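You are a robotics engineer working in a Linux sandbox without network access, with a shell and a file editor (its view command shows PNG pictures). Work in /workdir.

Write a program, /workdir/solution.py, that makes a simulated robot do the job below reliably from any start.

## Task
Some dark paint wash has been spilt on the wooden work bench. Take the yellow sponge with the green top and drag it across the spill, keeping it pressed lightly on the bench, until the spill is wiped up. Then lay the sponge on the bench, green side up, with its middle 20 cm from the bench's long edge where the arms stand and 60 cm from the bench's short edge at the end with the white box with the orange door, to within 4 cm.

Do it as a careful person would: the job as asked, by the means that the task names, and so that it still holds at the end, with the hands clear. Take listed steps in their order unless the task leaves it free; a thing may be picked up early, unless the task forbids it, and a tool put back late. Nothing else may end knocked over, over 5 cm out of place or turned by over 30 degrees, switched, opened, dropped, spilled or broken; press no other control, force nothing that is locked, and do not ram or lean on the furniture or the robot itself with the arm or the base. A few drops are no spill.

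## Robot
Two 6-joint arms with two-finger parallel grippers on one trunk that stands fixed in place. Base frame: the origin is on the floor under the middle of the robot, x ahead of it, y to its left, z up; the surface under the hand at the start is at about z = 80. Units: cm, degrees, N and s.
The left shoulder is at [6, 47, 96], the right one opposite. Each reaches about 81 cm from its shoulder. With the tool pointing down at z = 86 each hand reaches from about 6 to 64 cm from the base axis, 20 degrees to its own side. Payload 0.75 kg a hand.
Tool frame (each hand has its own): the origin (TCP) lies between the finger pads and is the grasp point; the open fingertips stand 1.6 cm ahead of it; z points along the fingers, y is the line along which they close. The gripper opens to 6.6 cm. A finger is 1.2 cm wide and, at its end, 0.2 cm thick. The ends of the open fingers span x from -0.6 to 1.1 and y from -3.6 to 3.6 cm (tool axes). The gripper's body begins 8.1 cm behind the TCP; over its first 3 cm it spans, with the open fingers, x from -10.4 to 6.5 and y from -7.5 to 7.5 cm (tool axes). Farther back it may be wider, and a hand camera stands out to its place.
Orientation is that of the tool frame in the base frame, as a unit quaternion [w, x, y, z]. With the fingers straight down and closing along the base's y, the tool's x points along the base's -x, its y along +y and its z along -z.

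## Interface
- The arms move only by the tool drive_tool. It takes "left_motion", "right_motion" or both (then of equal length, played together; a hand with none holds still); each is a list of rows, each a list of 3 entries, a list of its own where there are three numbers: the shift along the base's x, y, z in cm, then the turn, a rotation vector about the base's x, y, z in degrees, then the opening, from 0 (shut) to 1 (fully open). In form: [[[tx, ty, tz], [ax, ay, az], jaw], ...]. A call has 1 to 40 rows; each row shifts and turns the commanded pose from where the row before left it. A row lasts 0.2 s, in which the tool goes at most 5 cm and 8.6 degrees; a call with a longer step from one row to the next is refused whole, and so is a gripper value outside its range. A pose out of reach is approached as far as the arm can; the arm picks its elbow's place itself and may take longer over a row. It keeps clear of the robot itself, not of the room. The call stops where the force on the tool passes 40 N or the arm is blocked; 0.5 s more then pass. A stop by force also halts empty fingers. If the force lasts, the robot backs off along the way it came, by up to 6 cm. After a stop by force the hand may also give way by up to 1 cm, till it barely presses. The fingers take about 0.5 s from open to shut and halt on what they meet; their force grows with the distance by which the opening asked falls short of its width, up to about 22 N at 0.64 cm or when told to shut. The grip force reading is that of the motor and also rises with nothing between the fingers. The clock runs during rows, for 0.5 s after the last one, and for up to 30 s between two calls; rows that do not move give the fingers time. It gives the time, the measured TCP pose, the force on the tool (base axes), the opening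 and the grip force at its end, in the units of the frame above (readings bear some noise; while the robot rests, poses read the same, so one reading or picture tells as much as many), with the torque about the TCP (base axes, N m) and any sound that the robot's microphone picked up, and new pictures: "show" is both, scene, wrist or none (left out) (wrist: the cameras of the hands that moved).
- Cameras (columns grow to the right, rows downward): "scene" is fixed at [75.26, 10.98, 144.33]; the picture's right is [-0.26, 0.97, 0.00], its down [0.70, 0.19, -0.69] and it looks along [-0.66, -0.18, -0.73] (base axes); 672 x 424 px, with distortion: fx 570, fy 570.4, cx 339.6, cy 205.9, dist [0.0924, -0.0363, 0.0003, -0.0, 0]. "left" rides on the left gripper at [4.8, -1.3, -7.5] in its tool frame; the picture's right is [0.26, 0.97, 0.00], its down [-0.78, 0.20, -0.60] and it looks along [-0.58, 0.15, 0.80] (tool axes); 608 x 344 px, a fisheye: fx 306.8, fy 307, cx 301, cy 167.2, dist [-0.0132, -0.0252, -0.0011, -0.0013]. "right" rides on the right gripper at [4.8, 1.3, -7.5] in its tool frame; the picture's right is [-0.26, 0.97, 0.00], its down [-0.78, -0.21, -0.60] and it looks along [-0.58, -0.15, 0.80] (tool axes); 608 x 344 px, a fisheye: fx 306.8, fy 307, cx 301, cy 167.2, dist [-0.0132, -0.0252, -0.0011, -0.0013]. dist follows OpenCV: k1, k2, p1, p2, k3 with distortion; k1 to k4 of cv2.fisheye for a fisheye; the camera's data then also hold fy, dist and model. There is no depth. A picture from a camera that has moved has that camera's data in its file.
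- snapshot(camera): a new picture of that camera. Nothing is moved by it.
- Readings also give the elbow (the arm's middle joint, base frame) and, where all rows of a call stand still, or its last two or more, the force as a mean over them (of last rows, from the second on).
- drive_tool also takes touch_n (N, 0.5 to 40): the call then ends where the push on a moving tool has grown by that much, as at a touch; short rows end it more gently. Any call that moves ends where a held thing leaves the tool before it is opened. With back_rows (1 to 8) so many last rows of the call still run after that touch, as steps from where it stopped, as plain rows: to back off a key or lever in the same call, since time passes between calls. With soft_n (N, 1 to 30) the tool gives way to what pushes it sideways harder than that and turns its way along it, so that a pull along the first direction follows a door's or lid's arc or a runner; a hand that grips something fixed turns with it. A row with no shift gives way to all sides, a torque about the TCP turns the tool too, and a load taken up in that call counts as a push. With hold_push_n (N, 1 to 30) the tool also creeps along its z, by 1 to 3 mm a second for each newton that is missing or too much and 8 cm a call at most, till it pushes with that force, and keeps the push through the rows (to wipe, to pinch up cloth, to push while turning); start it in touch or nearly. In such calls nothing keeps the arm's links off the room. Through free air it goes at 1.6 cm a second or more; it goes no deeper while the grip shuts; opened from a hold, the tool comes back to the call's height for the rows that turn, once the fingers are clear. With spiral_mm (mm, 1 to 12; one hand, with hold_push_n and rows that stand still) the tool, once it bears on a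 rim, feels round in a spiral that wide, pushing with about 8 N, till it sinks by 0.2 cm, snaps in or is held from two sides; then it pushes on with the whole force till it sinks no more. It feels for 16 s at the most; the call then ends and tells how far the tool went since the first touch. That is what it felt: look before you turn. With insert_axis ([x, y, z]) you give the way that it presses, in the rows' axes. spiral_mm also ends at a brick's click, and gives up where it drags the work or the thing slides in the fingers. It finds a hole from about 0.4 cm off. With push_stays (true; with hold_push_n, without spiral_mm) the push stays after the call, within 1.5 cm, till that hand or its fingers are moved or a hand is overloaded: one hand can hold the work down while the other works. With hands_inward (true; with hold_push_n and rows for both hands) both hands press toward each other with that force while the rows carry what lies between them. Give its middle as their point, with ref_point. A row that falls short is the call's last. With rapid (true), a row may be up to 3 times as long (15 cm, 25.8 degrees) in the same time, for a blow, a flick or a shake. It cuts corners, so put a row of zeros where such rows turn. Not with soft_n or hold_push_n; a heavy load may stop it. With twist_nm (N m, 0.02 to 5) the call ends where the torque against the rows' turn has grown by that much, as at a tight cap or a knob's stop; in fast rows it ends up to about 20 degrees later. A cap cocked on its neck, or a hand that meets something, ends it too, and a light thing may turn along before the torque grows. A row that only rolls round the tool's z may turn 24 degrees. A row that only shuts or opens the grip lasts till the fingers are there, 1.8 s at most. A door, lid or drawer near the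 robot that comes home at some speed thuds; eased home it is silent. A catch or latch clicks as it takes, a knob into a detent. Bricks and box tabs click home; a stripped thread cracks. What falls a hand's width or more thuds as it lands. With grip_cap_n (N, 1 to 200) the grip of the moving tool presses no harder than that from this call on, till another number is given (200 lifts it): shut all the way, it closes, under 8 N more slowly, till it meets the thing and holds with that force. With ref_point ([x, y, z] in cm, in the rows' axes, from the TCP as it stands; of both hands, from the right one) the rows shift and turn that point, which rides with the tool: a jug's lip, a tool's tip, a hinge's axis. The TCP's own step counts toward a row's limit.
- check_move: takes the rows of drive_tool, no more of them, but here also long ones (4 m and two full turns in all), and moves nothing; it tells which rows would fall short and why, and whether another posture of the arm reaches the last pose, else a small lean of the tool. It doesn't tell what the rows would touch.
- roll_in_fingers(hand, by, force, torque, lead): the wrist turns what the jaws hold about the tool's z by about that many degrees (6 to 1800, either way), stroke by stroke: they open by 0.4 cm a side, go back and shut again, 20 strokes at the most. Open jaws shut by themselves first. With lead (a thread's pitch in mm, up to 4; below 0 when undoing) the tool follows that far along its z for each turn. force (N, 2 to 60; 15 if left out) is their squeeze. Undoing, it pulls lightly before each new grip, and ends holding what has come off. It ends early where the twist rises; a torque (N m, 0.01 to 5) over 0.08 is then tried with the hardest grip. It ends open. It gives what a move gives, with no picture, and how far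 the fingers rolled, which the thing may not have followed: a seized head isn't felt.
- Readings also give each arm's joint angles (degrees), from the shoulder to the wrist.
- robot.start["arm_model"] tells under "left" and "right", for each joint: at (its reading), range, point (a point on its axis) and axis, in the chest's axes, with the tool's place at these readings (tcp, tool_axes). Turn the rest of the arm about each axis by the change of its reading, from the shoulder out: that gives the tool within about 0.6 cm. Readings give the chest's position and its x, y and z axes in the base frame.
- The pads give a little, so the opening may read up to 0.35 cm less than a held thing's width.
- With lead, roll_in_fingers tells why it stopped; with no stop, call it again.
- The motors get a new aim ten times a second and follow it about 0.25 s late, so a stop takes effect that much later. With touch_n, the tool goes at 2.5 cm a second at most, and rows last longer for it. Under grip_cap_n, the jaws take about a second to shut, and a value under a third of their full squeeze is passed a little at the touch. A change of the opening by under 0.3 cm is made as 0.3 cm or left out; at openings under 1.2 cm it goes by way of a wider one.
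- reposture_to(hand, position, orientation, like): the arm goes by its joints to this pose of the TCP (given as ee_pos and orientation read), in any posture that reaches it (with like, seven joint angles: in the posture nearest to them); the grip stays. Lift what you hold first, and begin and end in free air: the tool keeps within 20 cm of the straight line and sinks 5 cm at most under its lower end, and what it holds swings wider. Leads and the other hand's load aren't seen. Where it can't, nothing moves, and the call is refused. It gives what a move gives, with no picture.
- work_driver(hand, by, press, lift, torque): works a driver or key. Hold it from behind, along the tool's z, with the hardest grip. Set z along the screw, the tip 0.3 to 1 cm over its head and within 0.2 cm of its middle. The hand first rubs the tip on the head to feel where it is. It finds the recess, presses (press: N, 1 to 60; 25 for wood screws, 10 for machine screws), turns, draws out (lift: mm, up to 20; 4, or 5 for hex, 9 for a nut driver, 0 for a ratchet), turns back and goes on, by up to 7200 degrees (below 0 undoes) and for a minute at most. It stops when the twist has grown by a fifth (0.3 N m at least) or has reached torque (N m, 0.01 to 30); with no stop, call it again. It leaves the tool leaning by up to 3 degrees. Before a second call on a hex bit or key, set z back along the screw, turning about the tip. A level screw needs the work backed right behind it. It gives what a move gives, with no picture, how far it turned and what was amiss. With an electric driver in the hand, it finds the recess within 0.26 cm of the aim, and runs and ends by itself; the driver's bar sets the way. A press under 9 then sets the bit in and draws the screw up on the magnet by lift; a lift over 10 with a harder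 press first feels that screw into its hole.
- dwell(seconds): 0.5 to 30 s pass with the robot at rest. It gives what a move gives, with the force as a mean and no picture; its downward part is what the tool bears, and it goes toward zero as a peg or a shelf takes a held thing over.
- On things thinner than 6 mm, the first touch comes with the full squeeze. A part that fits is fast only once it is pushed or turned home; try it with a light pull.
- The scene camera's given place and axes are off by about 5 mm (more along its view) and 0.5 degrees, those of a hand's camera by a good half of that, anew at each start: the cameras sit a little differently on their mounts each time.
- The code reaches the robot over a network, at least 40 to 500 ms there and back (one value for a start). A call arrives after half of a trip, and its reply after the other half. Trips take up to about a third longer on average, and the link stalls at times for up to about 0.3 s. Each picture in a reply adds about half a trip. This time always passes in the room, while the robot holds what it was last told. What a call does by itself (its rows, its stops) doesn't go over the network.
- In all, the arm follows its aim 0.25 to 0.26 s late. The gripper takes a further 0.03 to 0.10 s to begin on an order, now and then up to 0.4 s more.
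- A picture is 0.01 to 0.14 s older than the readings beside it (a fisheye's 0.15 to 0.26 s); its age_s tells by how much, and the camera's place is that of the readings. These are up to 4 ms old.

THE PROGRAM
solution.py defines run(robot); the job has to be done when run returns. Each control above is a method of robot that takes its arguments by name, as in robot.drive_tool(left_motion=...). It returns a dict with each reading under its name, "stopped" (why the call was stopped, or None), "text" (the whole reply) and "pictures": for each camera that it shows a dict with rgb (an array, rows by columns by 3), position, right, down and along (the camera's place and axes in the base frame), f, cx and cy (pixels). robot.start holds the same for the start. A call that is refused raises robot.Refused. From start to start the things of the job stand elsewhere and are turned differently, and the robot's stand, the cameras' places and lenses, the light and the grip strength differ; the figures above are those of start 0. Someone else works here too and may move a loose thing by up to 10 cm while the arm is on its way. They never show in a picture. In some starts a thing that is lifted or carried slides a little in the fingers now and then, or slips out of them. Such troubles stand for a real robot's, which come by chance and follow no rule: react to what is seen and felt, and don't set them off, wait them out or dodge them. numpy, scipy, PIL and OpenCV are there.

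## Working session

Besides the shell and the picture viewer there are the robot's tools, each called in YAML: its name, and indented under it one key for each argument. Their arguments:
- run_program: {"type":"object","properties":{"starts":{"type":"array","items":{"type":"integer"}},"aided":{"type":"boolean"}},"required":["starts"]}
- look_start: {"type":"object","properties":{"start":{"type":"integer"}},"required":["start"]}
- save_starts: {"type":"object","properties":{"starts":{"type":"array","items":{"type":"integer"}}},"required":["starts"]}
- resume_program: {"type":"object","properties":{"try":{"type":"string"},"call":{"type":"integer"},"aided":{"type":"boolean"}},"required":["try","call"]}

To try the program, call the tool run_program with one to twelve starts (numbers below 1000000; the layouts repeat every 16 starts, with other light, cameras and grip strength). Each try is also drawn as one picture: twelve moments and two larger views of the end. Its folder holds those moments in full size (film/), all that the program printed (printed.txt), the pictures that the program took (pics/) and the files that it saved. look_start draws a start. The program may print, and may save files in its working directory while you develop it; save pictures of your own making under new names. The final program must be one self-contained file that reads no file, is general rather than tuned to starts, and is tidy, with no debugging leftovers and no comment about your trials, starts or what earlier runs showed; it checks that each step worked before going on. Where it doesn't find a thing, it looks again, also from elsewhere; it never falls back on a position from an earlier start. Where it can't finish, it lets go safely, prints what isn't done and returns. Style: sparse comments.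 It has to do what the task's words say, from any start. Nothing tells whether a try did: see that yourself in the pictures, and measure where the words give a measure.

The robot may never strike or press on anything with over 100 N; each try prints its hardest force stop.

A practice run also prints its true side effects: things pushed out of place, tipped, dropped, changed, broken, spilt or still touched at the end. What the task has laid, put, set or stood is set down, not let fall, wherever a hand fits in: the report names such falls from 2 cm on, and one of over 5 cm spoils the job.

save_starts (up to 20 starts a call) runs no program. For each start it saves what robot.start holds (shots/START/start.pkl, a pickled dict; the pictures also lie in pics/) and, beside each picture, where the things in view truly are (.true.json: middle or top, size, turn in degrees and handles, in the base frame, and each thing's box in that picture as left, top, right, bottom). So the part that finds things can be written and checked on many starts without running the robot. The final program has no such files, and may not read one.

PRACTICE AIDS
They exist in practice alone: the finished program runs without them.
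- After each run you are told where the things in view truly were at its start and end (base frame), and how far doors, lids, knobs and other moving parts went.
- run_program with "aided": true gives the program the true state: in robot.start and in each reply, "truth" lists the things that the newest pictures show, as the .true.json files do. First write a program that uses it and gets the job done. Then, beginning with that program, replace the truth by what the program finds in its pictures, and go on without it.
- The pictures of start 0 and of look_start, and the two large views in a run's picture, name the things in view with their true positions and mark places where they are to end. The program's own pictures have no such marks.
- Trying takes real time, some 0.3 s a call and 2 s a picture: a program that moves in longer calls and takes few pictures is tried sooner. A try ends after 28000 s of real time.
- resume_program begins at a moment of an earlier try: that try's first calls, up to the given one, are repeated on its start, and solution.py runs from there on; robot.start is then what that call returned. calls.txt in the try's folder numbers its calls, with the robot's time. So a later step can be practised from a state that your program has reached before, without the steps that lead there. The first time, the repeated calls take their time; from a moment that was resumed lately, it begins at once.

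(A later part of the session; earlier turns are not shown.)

View /workdir/dev/ov_scene0.jpg

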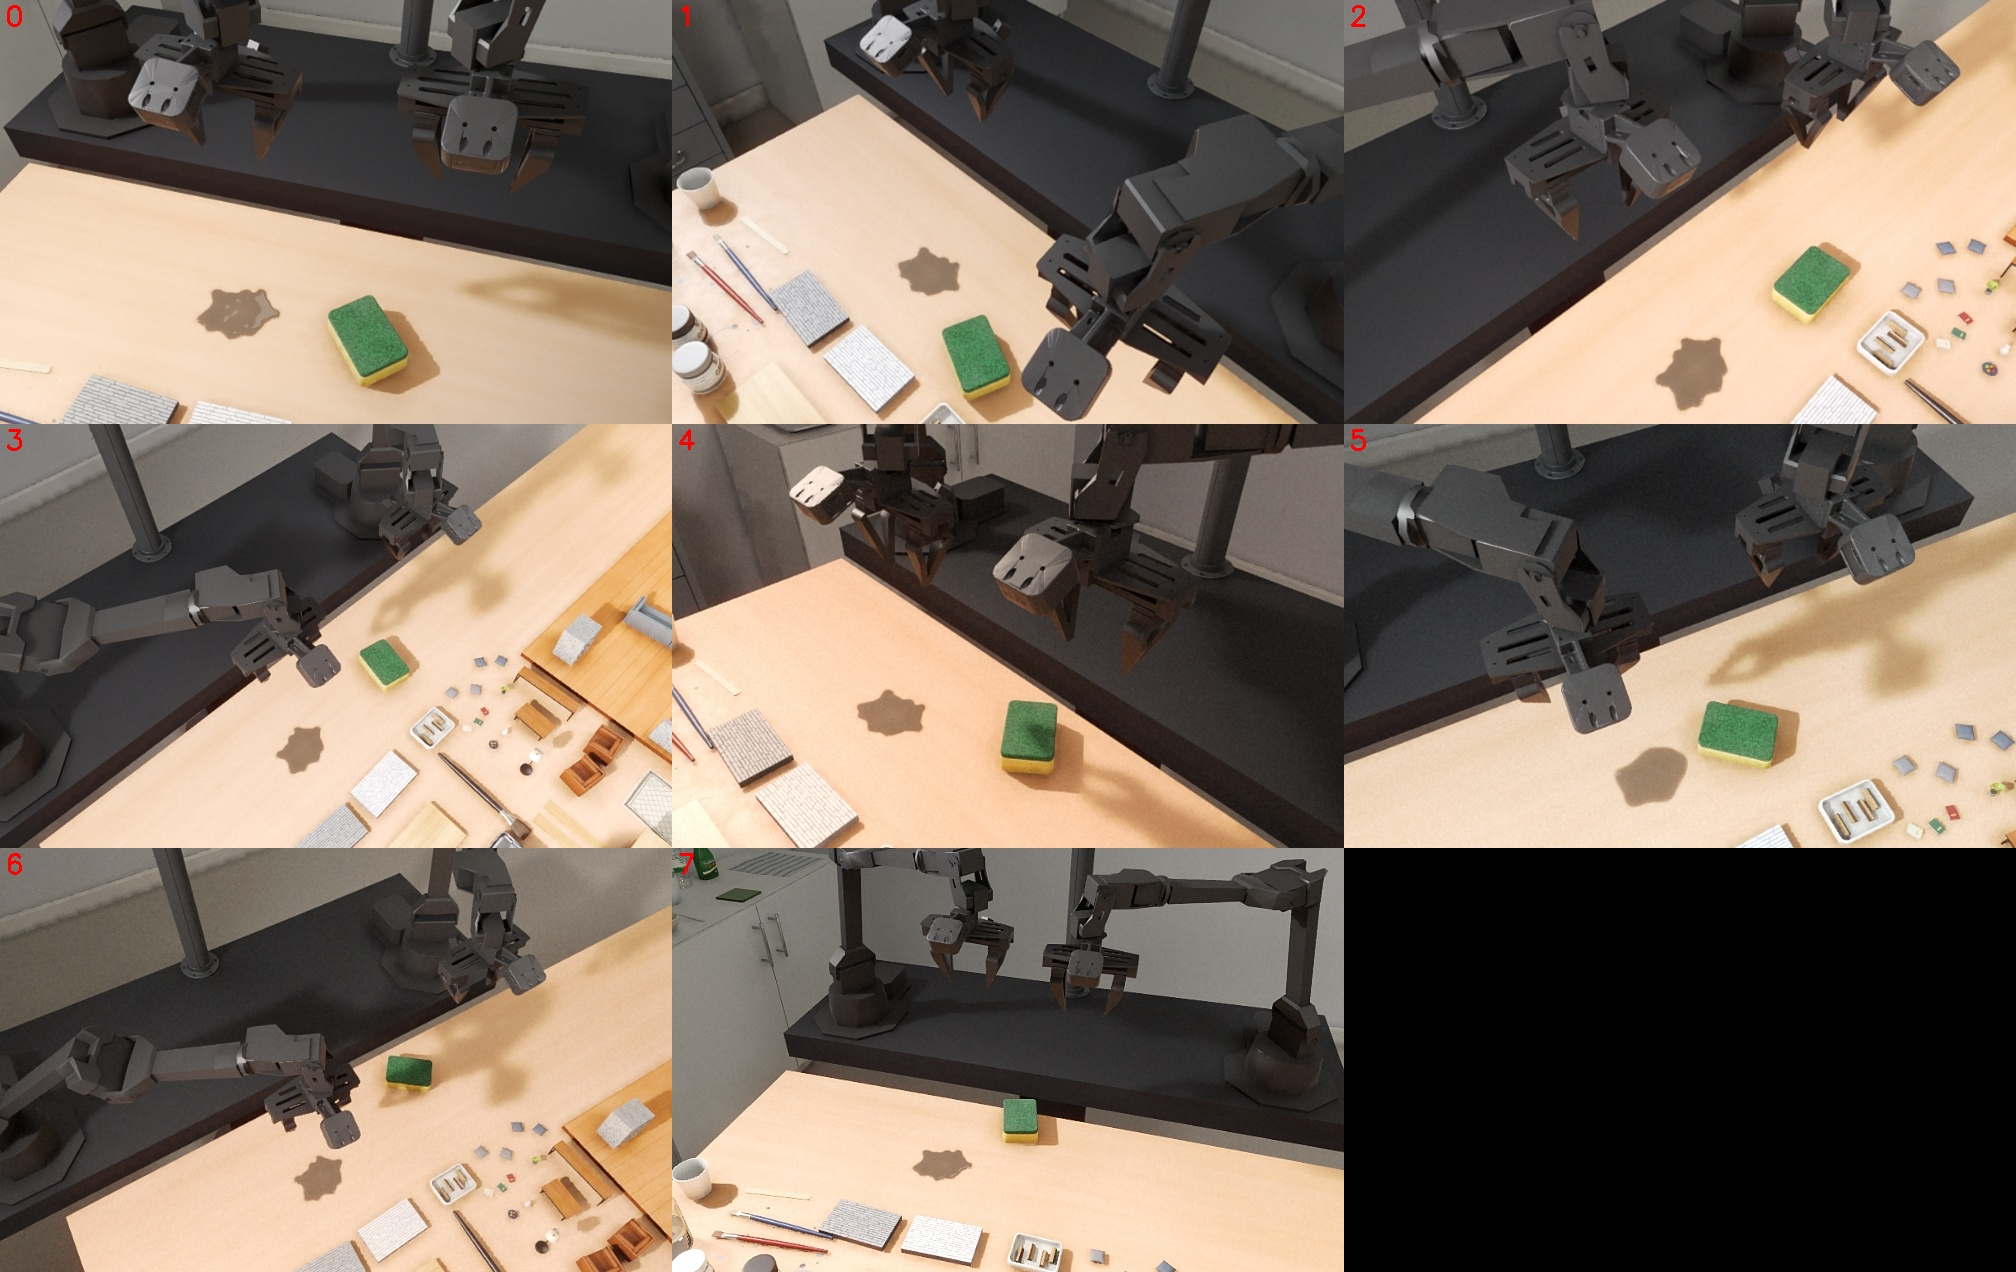

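View /workdir/dev/ov_scene1.jpg

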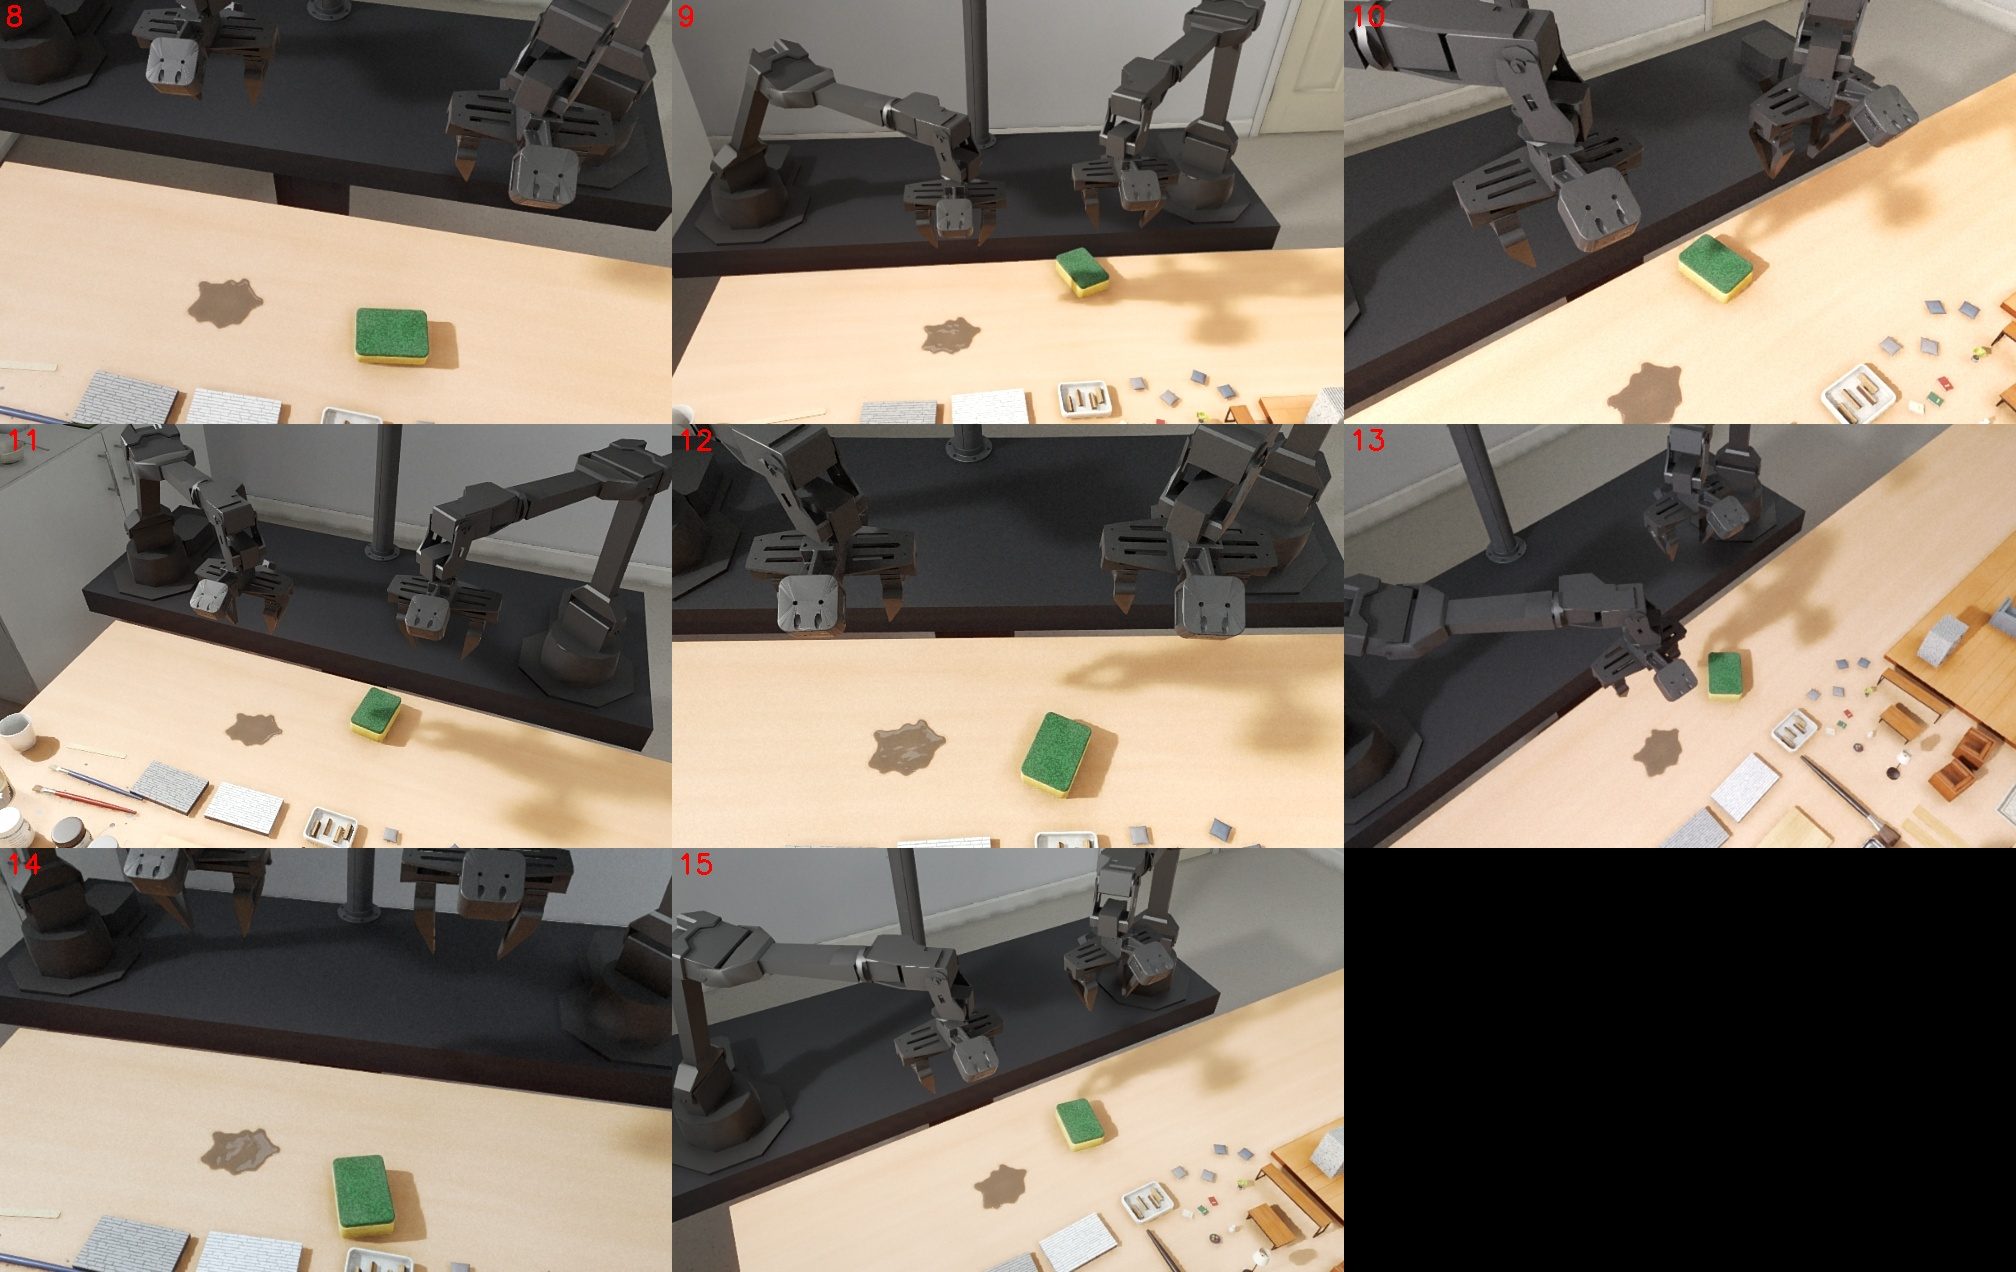

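View /workdir/dev/ov_right0.jpg

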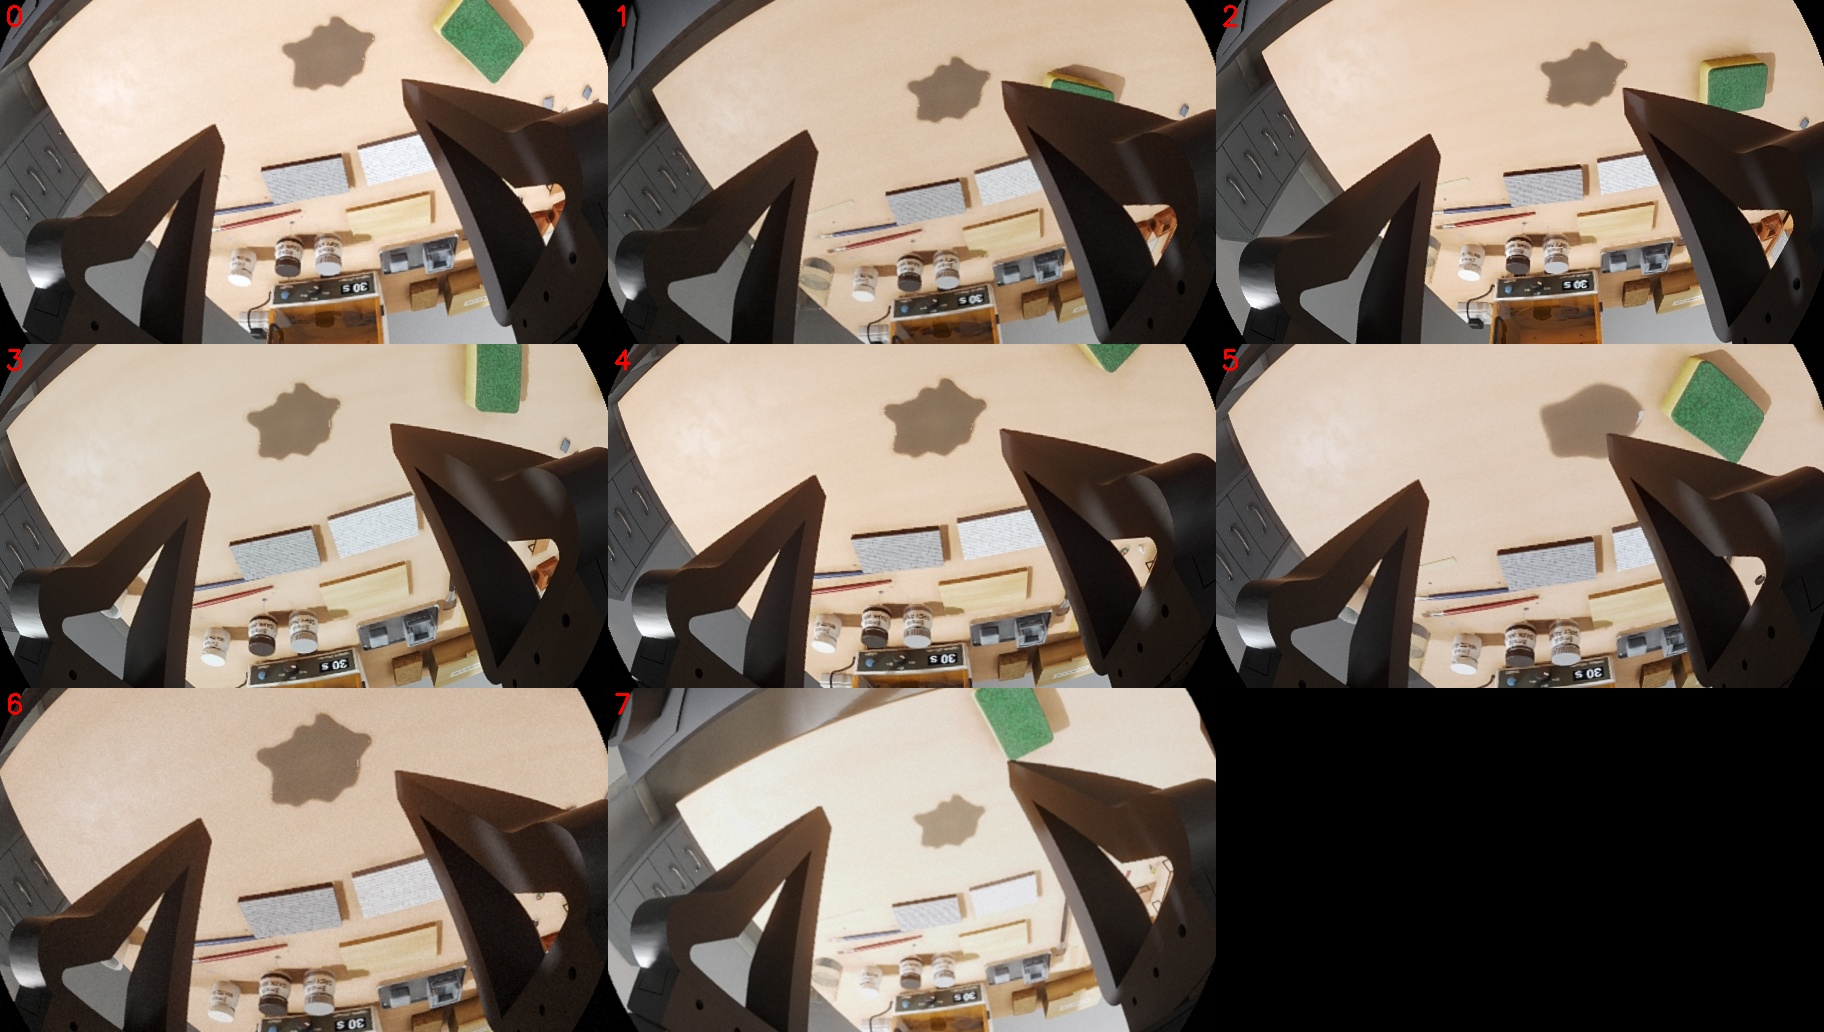

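look_start:
  start: 8

```text
time_s: 0.0
left_ee_pos: [35.16, 30.88, 104.99]
left_orientation: [-0.004, 0.001, 1.0, 0.003]
left_force: [0.1, 0.1, -0.9]
left_wrist_torque: [-0.01, -0.03, -0.02]
left_finger_gap: 6.6
left_gripper_force: 0.1
left_joint angles: [28.9, -4.5, 0.0, 97.2, 0.1, 87.9, 28.8]
left_elbow: [9.11, 45.27, 126.39]
right_ee_pos: [28.81, -3.46, 105.0]
right_orientation: [-0.003, 0.0, 1.0, -0.007]
right_force: [-0.7, -0.2, -0.2]
right_wrist_torque: [0.04, -0.03, 0.05]
right_finger_gap: 6.6
right_gripper_force: 0.1
right_joint angles: [62.4, 29.7, 0.0, 49.1, 0.0, 102.1, 62.3]
right_elbow: [15.3, -29.31, 119.12]
chest position: [0.01, -0.01, 95.98]
chest axes: [[1.0, 0.0, 0.0], [0.0, 1.0, 0.0], [0.0, 0.0, 1.0]]
pictures: runs/002_start8/pics/000_scene.png, runs/002_start8/pics/000_right.png, runs/002_start8/pics/000_left.png
```

View /workdir/runs/002_start8/pics/000_scene.png

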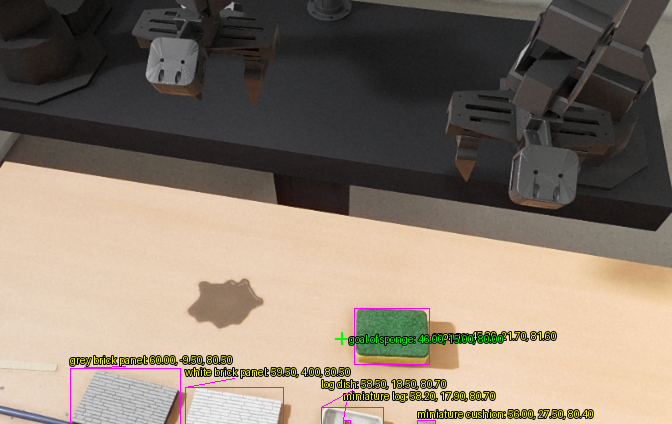

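```bash
cd /workdir; cat > dev/cam.py <<'E'
import numpy as np, cv2, pickle, json
class Cam:
    def __init__(s,p):
        s.rgb=p.get('rgb'); s.pos=np.array(p['position'],float)
        R=np.array([p['right'],p['down'],p['along']],float)
        u,_,v=np.linalg.svd(R); s.R=u@v
        s.K=np.array([[p['f'],0,p['cx']],[0,p.get('fy',p['f']),p['cy']],[0,0,1.]])
        s.d=np.array(p['dist'],float); s.fish=p['model']=='fisheye'
    def project(s,P):
        q=(np.asarray(P,float)-s.pos)@s.R.T
        x,y,z=q[...,0],q[...,1],q[...,2]
        if s.fish:
            r=np.hypot(x,y)+1e-9; t=np.arctan2(r,z); k=s.d
            td=t*(1+k[0]*t**2+k[1]*t**4+k[2]*t**6+k[3]*t**8)
            a,b=x/r*td,y/r*td; ok=t<1.25
        else:
            ok=z>1; z=np.maximum(z,1); x,y=x/z,y/z; r2=x*x+y*y; k=s.d; ok&=r2<1.2
            g=1+k[0]*r2+k[1]*r2**2+k[4]*r2**3
            a=x*g+2*k[2]*x*y+k[3]*(r2+2*x*x); b=y*g+k[2]*(r2+2*y*y)+2*k[3]*x*y
        uv=np.stack([a*s.K[0,0]+s.K[0,2],b*s.K[1,1]+s.K[1,2]],-1)
        uv[~ok]=-1e3
        return uv
    def top(s,z=80,x=(10,75),y=(-70,45),res=.2):
        X,Y=np.meshgrid(np.arange(x[0],x[1],res),np.arange(y[0],y[1],res),indexing='ij')
        uv=s.project(np.stack([X,Y,np.full_like(X,z)],-1)).astype(np.float32)
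        return cv2.remap(s.rgb,uv[...,0],uv[...,1],cv2.INTER_LINEAR)
def start(n): return pickle.load(open(f'/workdir/shots/{n}/start.pkl','rb'))
def truth(n):
    return {t['name']:t for t in json.load(open(f'/workdir/shots/{n}/pics/000_scene.true.json'))['things']}
E
cat > dev/tops.py <<'E'
import sys; sys.path.insert(0,'dev')
from cam import *
for c in ('scene','right'):
    L=[]
    for n in range(16):
        d=start(n); t=truth(n); im=Cam(d['pictures'][c]).top(res=.25)[:,:,::-1].copy()
        sx,sy=t['bench front strip']['top'][:2]
        px=lambda x,y:(int((y+70)*4),int((x-10)*4))
        cv2.line(im,px(sx-14,sy-115),px(sx-14,45),(0,0,255),1); cv2.line(im,px(sx-14,sy-115),px(75,sy-115),(0,0,255),1)
        cv2.circle(im,px(sx+6,sy-55),16,(255,0,0),1)
        cv2.circle(im,px(6,47),60*4,(0,160,0),1);cv2.circle(im,px(6,47),70*4,(0,255,0),1);cv2.circle(im,px(6,-47),60*4,(160,0,160),1);cv2.circle(im,px(6,-47),70*4,(255,0,255),1)
        cv2.putText(im,str(n),(5,25),0,0.9,(0,0,255),2)
        L.append(im)
    cv2.imwrite(f'dev/top_{c}.jpg',np.vstack([np.hstack(L[i*4:i*4+4]) for i in range(4)]))
E
python3 dev/tops.py
```

```text
(no output)
```

View /workdir/dev/top_scene.jpg

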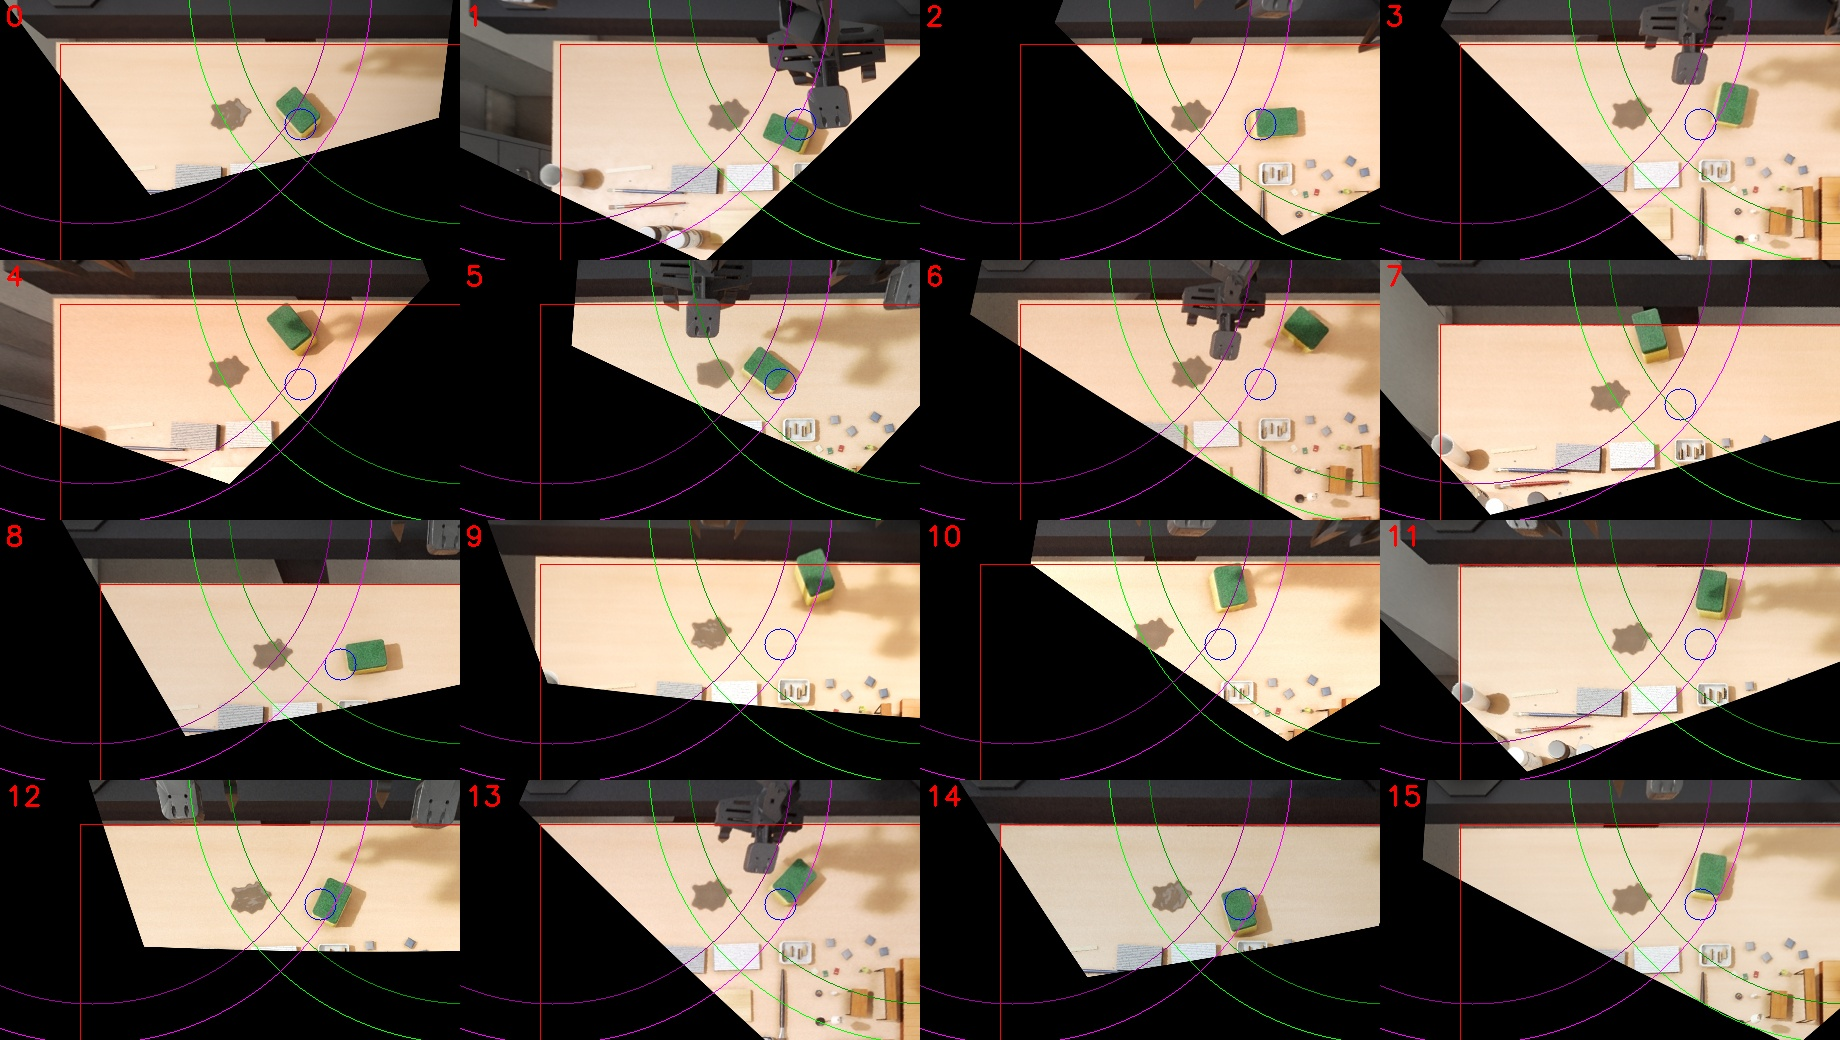

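View /workdir/dev/top_right.jpg

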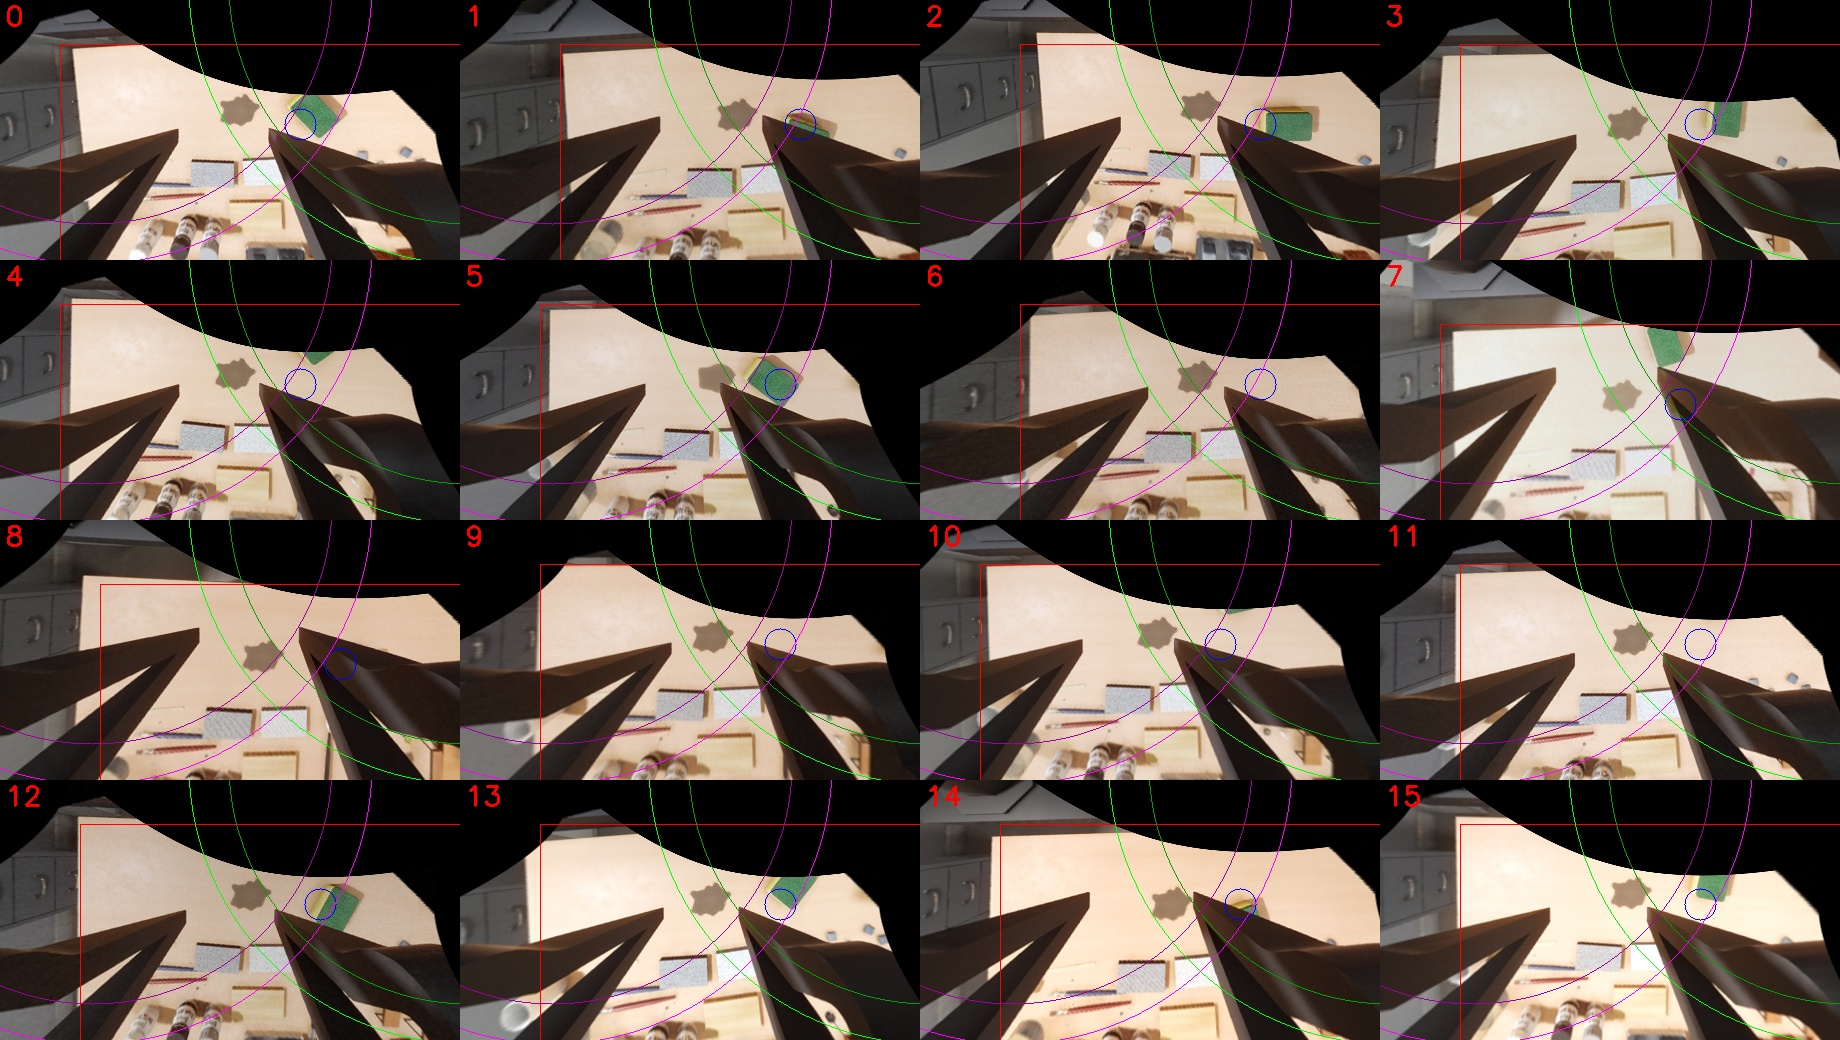

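```bash
cd /workdir; cat > dev/lib0.py <<'E'
import numpy as np, cv2, pickle
from scipy.spatial.transform import Rotation as Rot
np.set_printoptions(precision=2,suppress=True,linewidth=200)
R0=Rot.from_matrix(np.diag([-1.,1,-1]))
def ori(yaw,pitch=0,roll=0):
    return Rot.from_euler('ZXY',[yaw,roll,-pitch],degrees=True)*R0
def ang(R):
    a=(R*R0.inv()).as_euler('ZXY',degrees=True); return np.array([a[0],-a[2],a[1]])
def quat(q): return Rot.from_quat([q[1],q[2],q[3],q[0]])
LOG=[]
class Arm:
    def __init__(s,robot,side):
        s.robot=robot; s.side=side; s.r=robot.start
        s.p=np.array(s.r[side+'_ee_pos']); s.R=quat(s.r[side+'_orientation']); s.jaw=1.
    def go(s,p=None,R=None,jaw=None,step=3,turn=7,rest=0,tag='',n=None,**kw):
        p=s.p if p is None else np.array(p,float); R=s.R if R is None else R
        if jaw is not None: s.jaw=jaw
        d=p-s.p; w=(R*s.R.inv()).as_rotvec(degrees=True)
        n=n or max(1,int(np.ceil(max(np.linalg.norm(d)/step,np.linalg.norm(w)/turn))))
        rows=[[(d/n).tolist(),(w/n).tolist(),s.jaw]]*n+[[[0,0,0],[0,0,0],s.jaw]]*rest
        s.r=r=s.robot.drive_tool(**{s.side+'_motion':rows},**kw)
        s.p,s.R=p,R
        s.say(tag)
        return r
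    def say(s,tag):
        r=s.r;k=s.side
        print(f"{tag:10s} t={r['time_s']:.1f} cmd",s.p,ang(s.R),'err',np.array(r[k+'_ee_pos'])-s.p,ang(quat(r[k+'_orientation']))-ang(s.R),'F',r[k+'_force'],'gap',r[k+'_finger_gap'],r[k+'_gripper_force'],r['stopped'] or '')
        LOG.append((tag,r))
        for t in r.get('truth',[]) or []:
            if isinstance(t,dict) and t['name']=='sponge': print('      sponge',t['centre'],t['yaw'],t['tilt'],t['size'])
def sponge(r):
    return [t for t in r['truth'] if t['name']=='sponge'][0]
E
cat > dev/e1.py <<'E'
def run(robot):
    print(type(robot.start['truth']), [t['name'] for t in robot.start['truth']])
    L=Arm(robot,'left'); Rr=Arm(robot,'right')
    r=Rr.go([30,-38,102],ori(-30),rest=2,tag='park',show='both')
    print(r['text']); print(r.keys())
    t=sponge(r); c=np.array(t['centre']); yaw=(t['yaw']+120)%180-120
    L.go([c[0],c[1],94],ori(yaw),rest=2,tag='hover',show='both')
    L.go(rest=2,tag='still')
    L.go(rest=2,tag='still')
    L.go([c[0],c[1],87],step=1.5,rest=2,tag='low',show='both')
    for z in (86,85.3,84.6,84,83.3,82.6):
        L.go([c[0],c[1],z],step=.35,rest=2,tag='down',show='both')
    r=L.go(jaw=0.,rest=4,tag='shut',show='both')
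    print(r['text'])
    L.go([c[0],c[1],86],step=1,rest=2,tag='lift',show='both')
    L.go([c[0],c[1],82.6],step=1,rest=2,tag='down')
    L.go(jaw=1.,rest=4,tag='open',show='both')
    L.go([c[0],c[1],92],step=1,rest=2,tag='up',show='both')
    pickle.dump(LOG,open('log.pkl','wb'))
E
cat dev/lib0.py dev/e1.py > solution.py
```

```text
(no output)
```

run_program:
  starts: [0]
  aided: true

```text
start 0: the program ran to its end; ended at 32 s after 16 calls; force stops 0; side effects: sponge was laid on the spill, not wiped over it; picture: runs/003_start0/film.png
truly, at the start (base frame, cm): sponge middle [39.5, 5.1, 81.6], turned 42.0 degrees; bench front strip top [35.0, 60.0, 80.0], turned -90.0 degrees; miniature cushion middle [51.0, 17.5, 80.4], turned -86.0 degrees; miniature log middle [52.9, 11.0, 80.7], turned -90.0 degrees; white brick panel middle [54.5, -6.0, 80.5], turned -88.0 degrees; miniature log middle [53.2, 7.9, 80.7], turned -90.0 degrees; miniature log middle [53.8, 9.8, 80.7], turned -90.0 degrees; log dish middle [53.5, 8.5, 80.7], turned -90.0 degrees; grey brick panel middle [55.0, -19.5, 80.5], turned -93.0 degrees; miniature log middle [54.1, 6.2, 80.7], turned -90.0 degrees; miniature cushion middle [50.4, 27.4, 80.4], turned -122.0 degrees; miniature cushion middle [53.8, 21.6, 80.4], turned -55.0 degrees; miniature book middle [58.0, 13.6, 80.2], turned -55.0 degrees; miniature book middle [58.0, 19.0, 80.2], turned -105.0 degrees; miniature book middle [58.6, 16.3, 80.2], turned -80.0 degrees; miniature potted palm middle [58.0, 25.0, 81.1], turned -70.0 degrees
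truly, at the end (base frame, cm): sponge middle [44.4, -1.1, 81.6], turned 40.0 degrees; bench front strip top [35.0, 60.0, 80.0], turned -90.0 degrees; miniature log middle [53.2, 7.9, 80.7], turned -90.0 degrees; miniature log middle [52.9, 11.0, 80.7], turned -90.0 degrees; log dish middle [53.5, 8.5, 80.7], turned -90.0 degrees; miniature log middle [53.8, 9.8, 80.7], turned -90.0 degrees; miniature cushion middle [51.0, 17.5, 80.4], turned -86.0 degrees; white brick panel middle [54.5, -6.0, 80.5], turned -88.0 degrees; miniature book middle [58.0, 13.6, 80.2], turned -55.0 degrees; miniature cushion middle [53.8, 21.6, 80.4], turned -55.0 degrees; miniature book middle [58.6, 16.3, 80.2], turned -80.0 degrees; miniature book middle [58.0, 19.0, 80.2], turned -105.0 degrees; miniature cushion middle [50.4, 27.4, 80.4], turned -122.0 degrees; miniature fruit bowl middle [63.5, 14.5, 80.4], turned -90.0 degrees; miniature potted palm middle [58.0, 25.0, 81.1], turned -70.0 degrees; miniature vase middle [63.5, 18.0, 80.8], turned -90.0 degrees
 t=15.5 cmd [39.5  5.1 84.6] [42. -0.  0.] err [-0.11  0.2   0.44] [-0.06  0.68 -0.14] F [2.6, -3.4, 5.5] gap 6.61 0.1 
      sponge [44.4, -1.1, 81.6] 40.0 0 [9.5, 6.5, 3.2]
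down       t=17.1 cmd [39.5  5.1 84. ] [42. -0.  0.] err [-0.12  0.16  0.5 ] [-0.06  0.68 -0.14] F [3.3, -4.3, 6.2] gap 6.61 0.0 
      sponge [44.4, -1.1, 81.6] 40.0 0 [9.5, 6.5, 3.2]
down       t=18.9 cmd [39.5  5.1 83.3] [42. -0.  0.] err [-0.13  0.2   0.45] [-0.06  0.68 -0.14] F [3.2, -3.6, 5.7] gap 6.61 0.1 
      sponge [44.4, -1.1, 81.6] 40.0 0 [9.5, 6.5, 3.2]
down       t=20.7 cmd [39.5  5.1 82.6] [42. -0.  0.] err [-0.15  0.2   0.43] [-0.06  0.72 -0.03] F [4.6, -3.5, 6.8] gap 6.61 0.1 
      sponge [44.4, -1.1, 81.6] 40.0 0 [9.5, 6.5, 3.2]
shut       t=22.9 cmd [39.5  5.1 82.6] [42. -0.  0.] err [-0.17  0.29  0.09] [-0.16  0.94 -0.11] F [-3.2, 5.7, 1.8] gap 0.0 16.2 
      sponge [44.4, -1.1, 81.6] 40.0 0 [9.5, 6.5, 3.2]
time_s: 22.9
left_ee_pos: [39.33, 5.39, 82.69]
left_orientation: [0.008, -0.357, 0.934, 0.002]
left_force: [-3.2, 5.7, 1.8]
left_mean force: [-0.5, 1.57, 2.49]
left_wrist_torque: [-0.29, -0.18, -0.02]
left_finger_gap: 0.0
left_gripper_force: 16.2
left_joint angles: [51.6, 44.4, 0.0, 66.4, -0.9, 69.2, 93.8]
left_elbow: [21.72, 27.19, 113.3]
right_ee_pos: [29.82, -38.31, 102.19]
right_orientation: [-0.001, 0.257, 0.966, 0.002]
right_force: [4.1, 1.6, -0.4]
right_mean force: [4.88, 2.41, 0.33]
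right_wrist_torque: [-0.09, 0.1, -0.03]
right_finger_gap: 6.61
right_gripper_force: 0.0
right_joint angles: [19.9, -19.4, 0.0, 117.3, 0.3, 82.2, 49.6]
right_elbow: [1.93, -48.5, 126.3]
left joints allow a turn about the tool's z of: [270.0, -80.0]
chest position: [0.01, -0.01, 96.0]
chest axes: [[1.0, 0.0, 0.0], [0.0, 1.0, 0.0], [0.0, 0.0, 1.0]]
lift       t=24.9 cmd [39.5  5.1 86. ] [42. -0.  0.] err [-0.53  0.65 -2.17] [-0.14  1.05  2.42] F [-0.7, 1.9, -8.2] gap 0.0 16.8 
      sponge [44.4, -1.1, 81.6] 40.0 0 [9.5, 6.5, 3.2]
down       t=26.9 cmd [39.5  5.1 82.6] [42. -0.  0.] err [-0.1   0.16  0.45] [-0.16  0.79 -0.18] F [3.5, -4.0, 5.1] gap 0.0 16.1 
      sponge [44.4, -1.1, 81.6] 40.0 0 [9.5, 6.5, 3.2]
open       t=28.9 cmd [39.5  5.1 82.6] [42. -0.  0.] err [-0.12  0.23  0.32] [-0.16  0.94 -0.11] F [0.3, 0.0, 5.0] gap 6.61 0.0 
      sponge [44.4, -1.1, 81.6] 40.0 0 [9.5, 6.5, 3.2]
up         t=32.1 cmd [39.5  5.1 92. ] [42. -0.  0.] err [-0.37  0.28 -1.95] [-0.04  0.86  2.25] F [1.5, -2.9, -5.8] gap 6.61 0.0 
      sponge [44.4, -1.1, 81.6] 40.0 0 [9.5, 6.5, 3.2]
```

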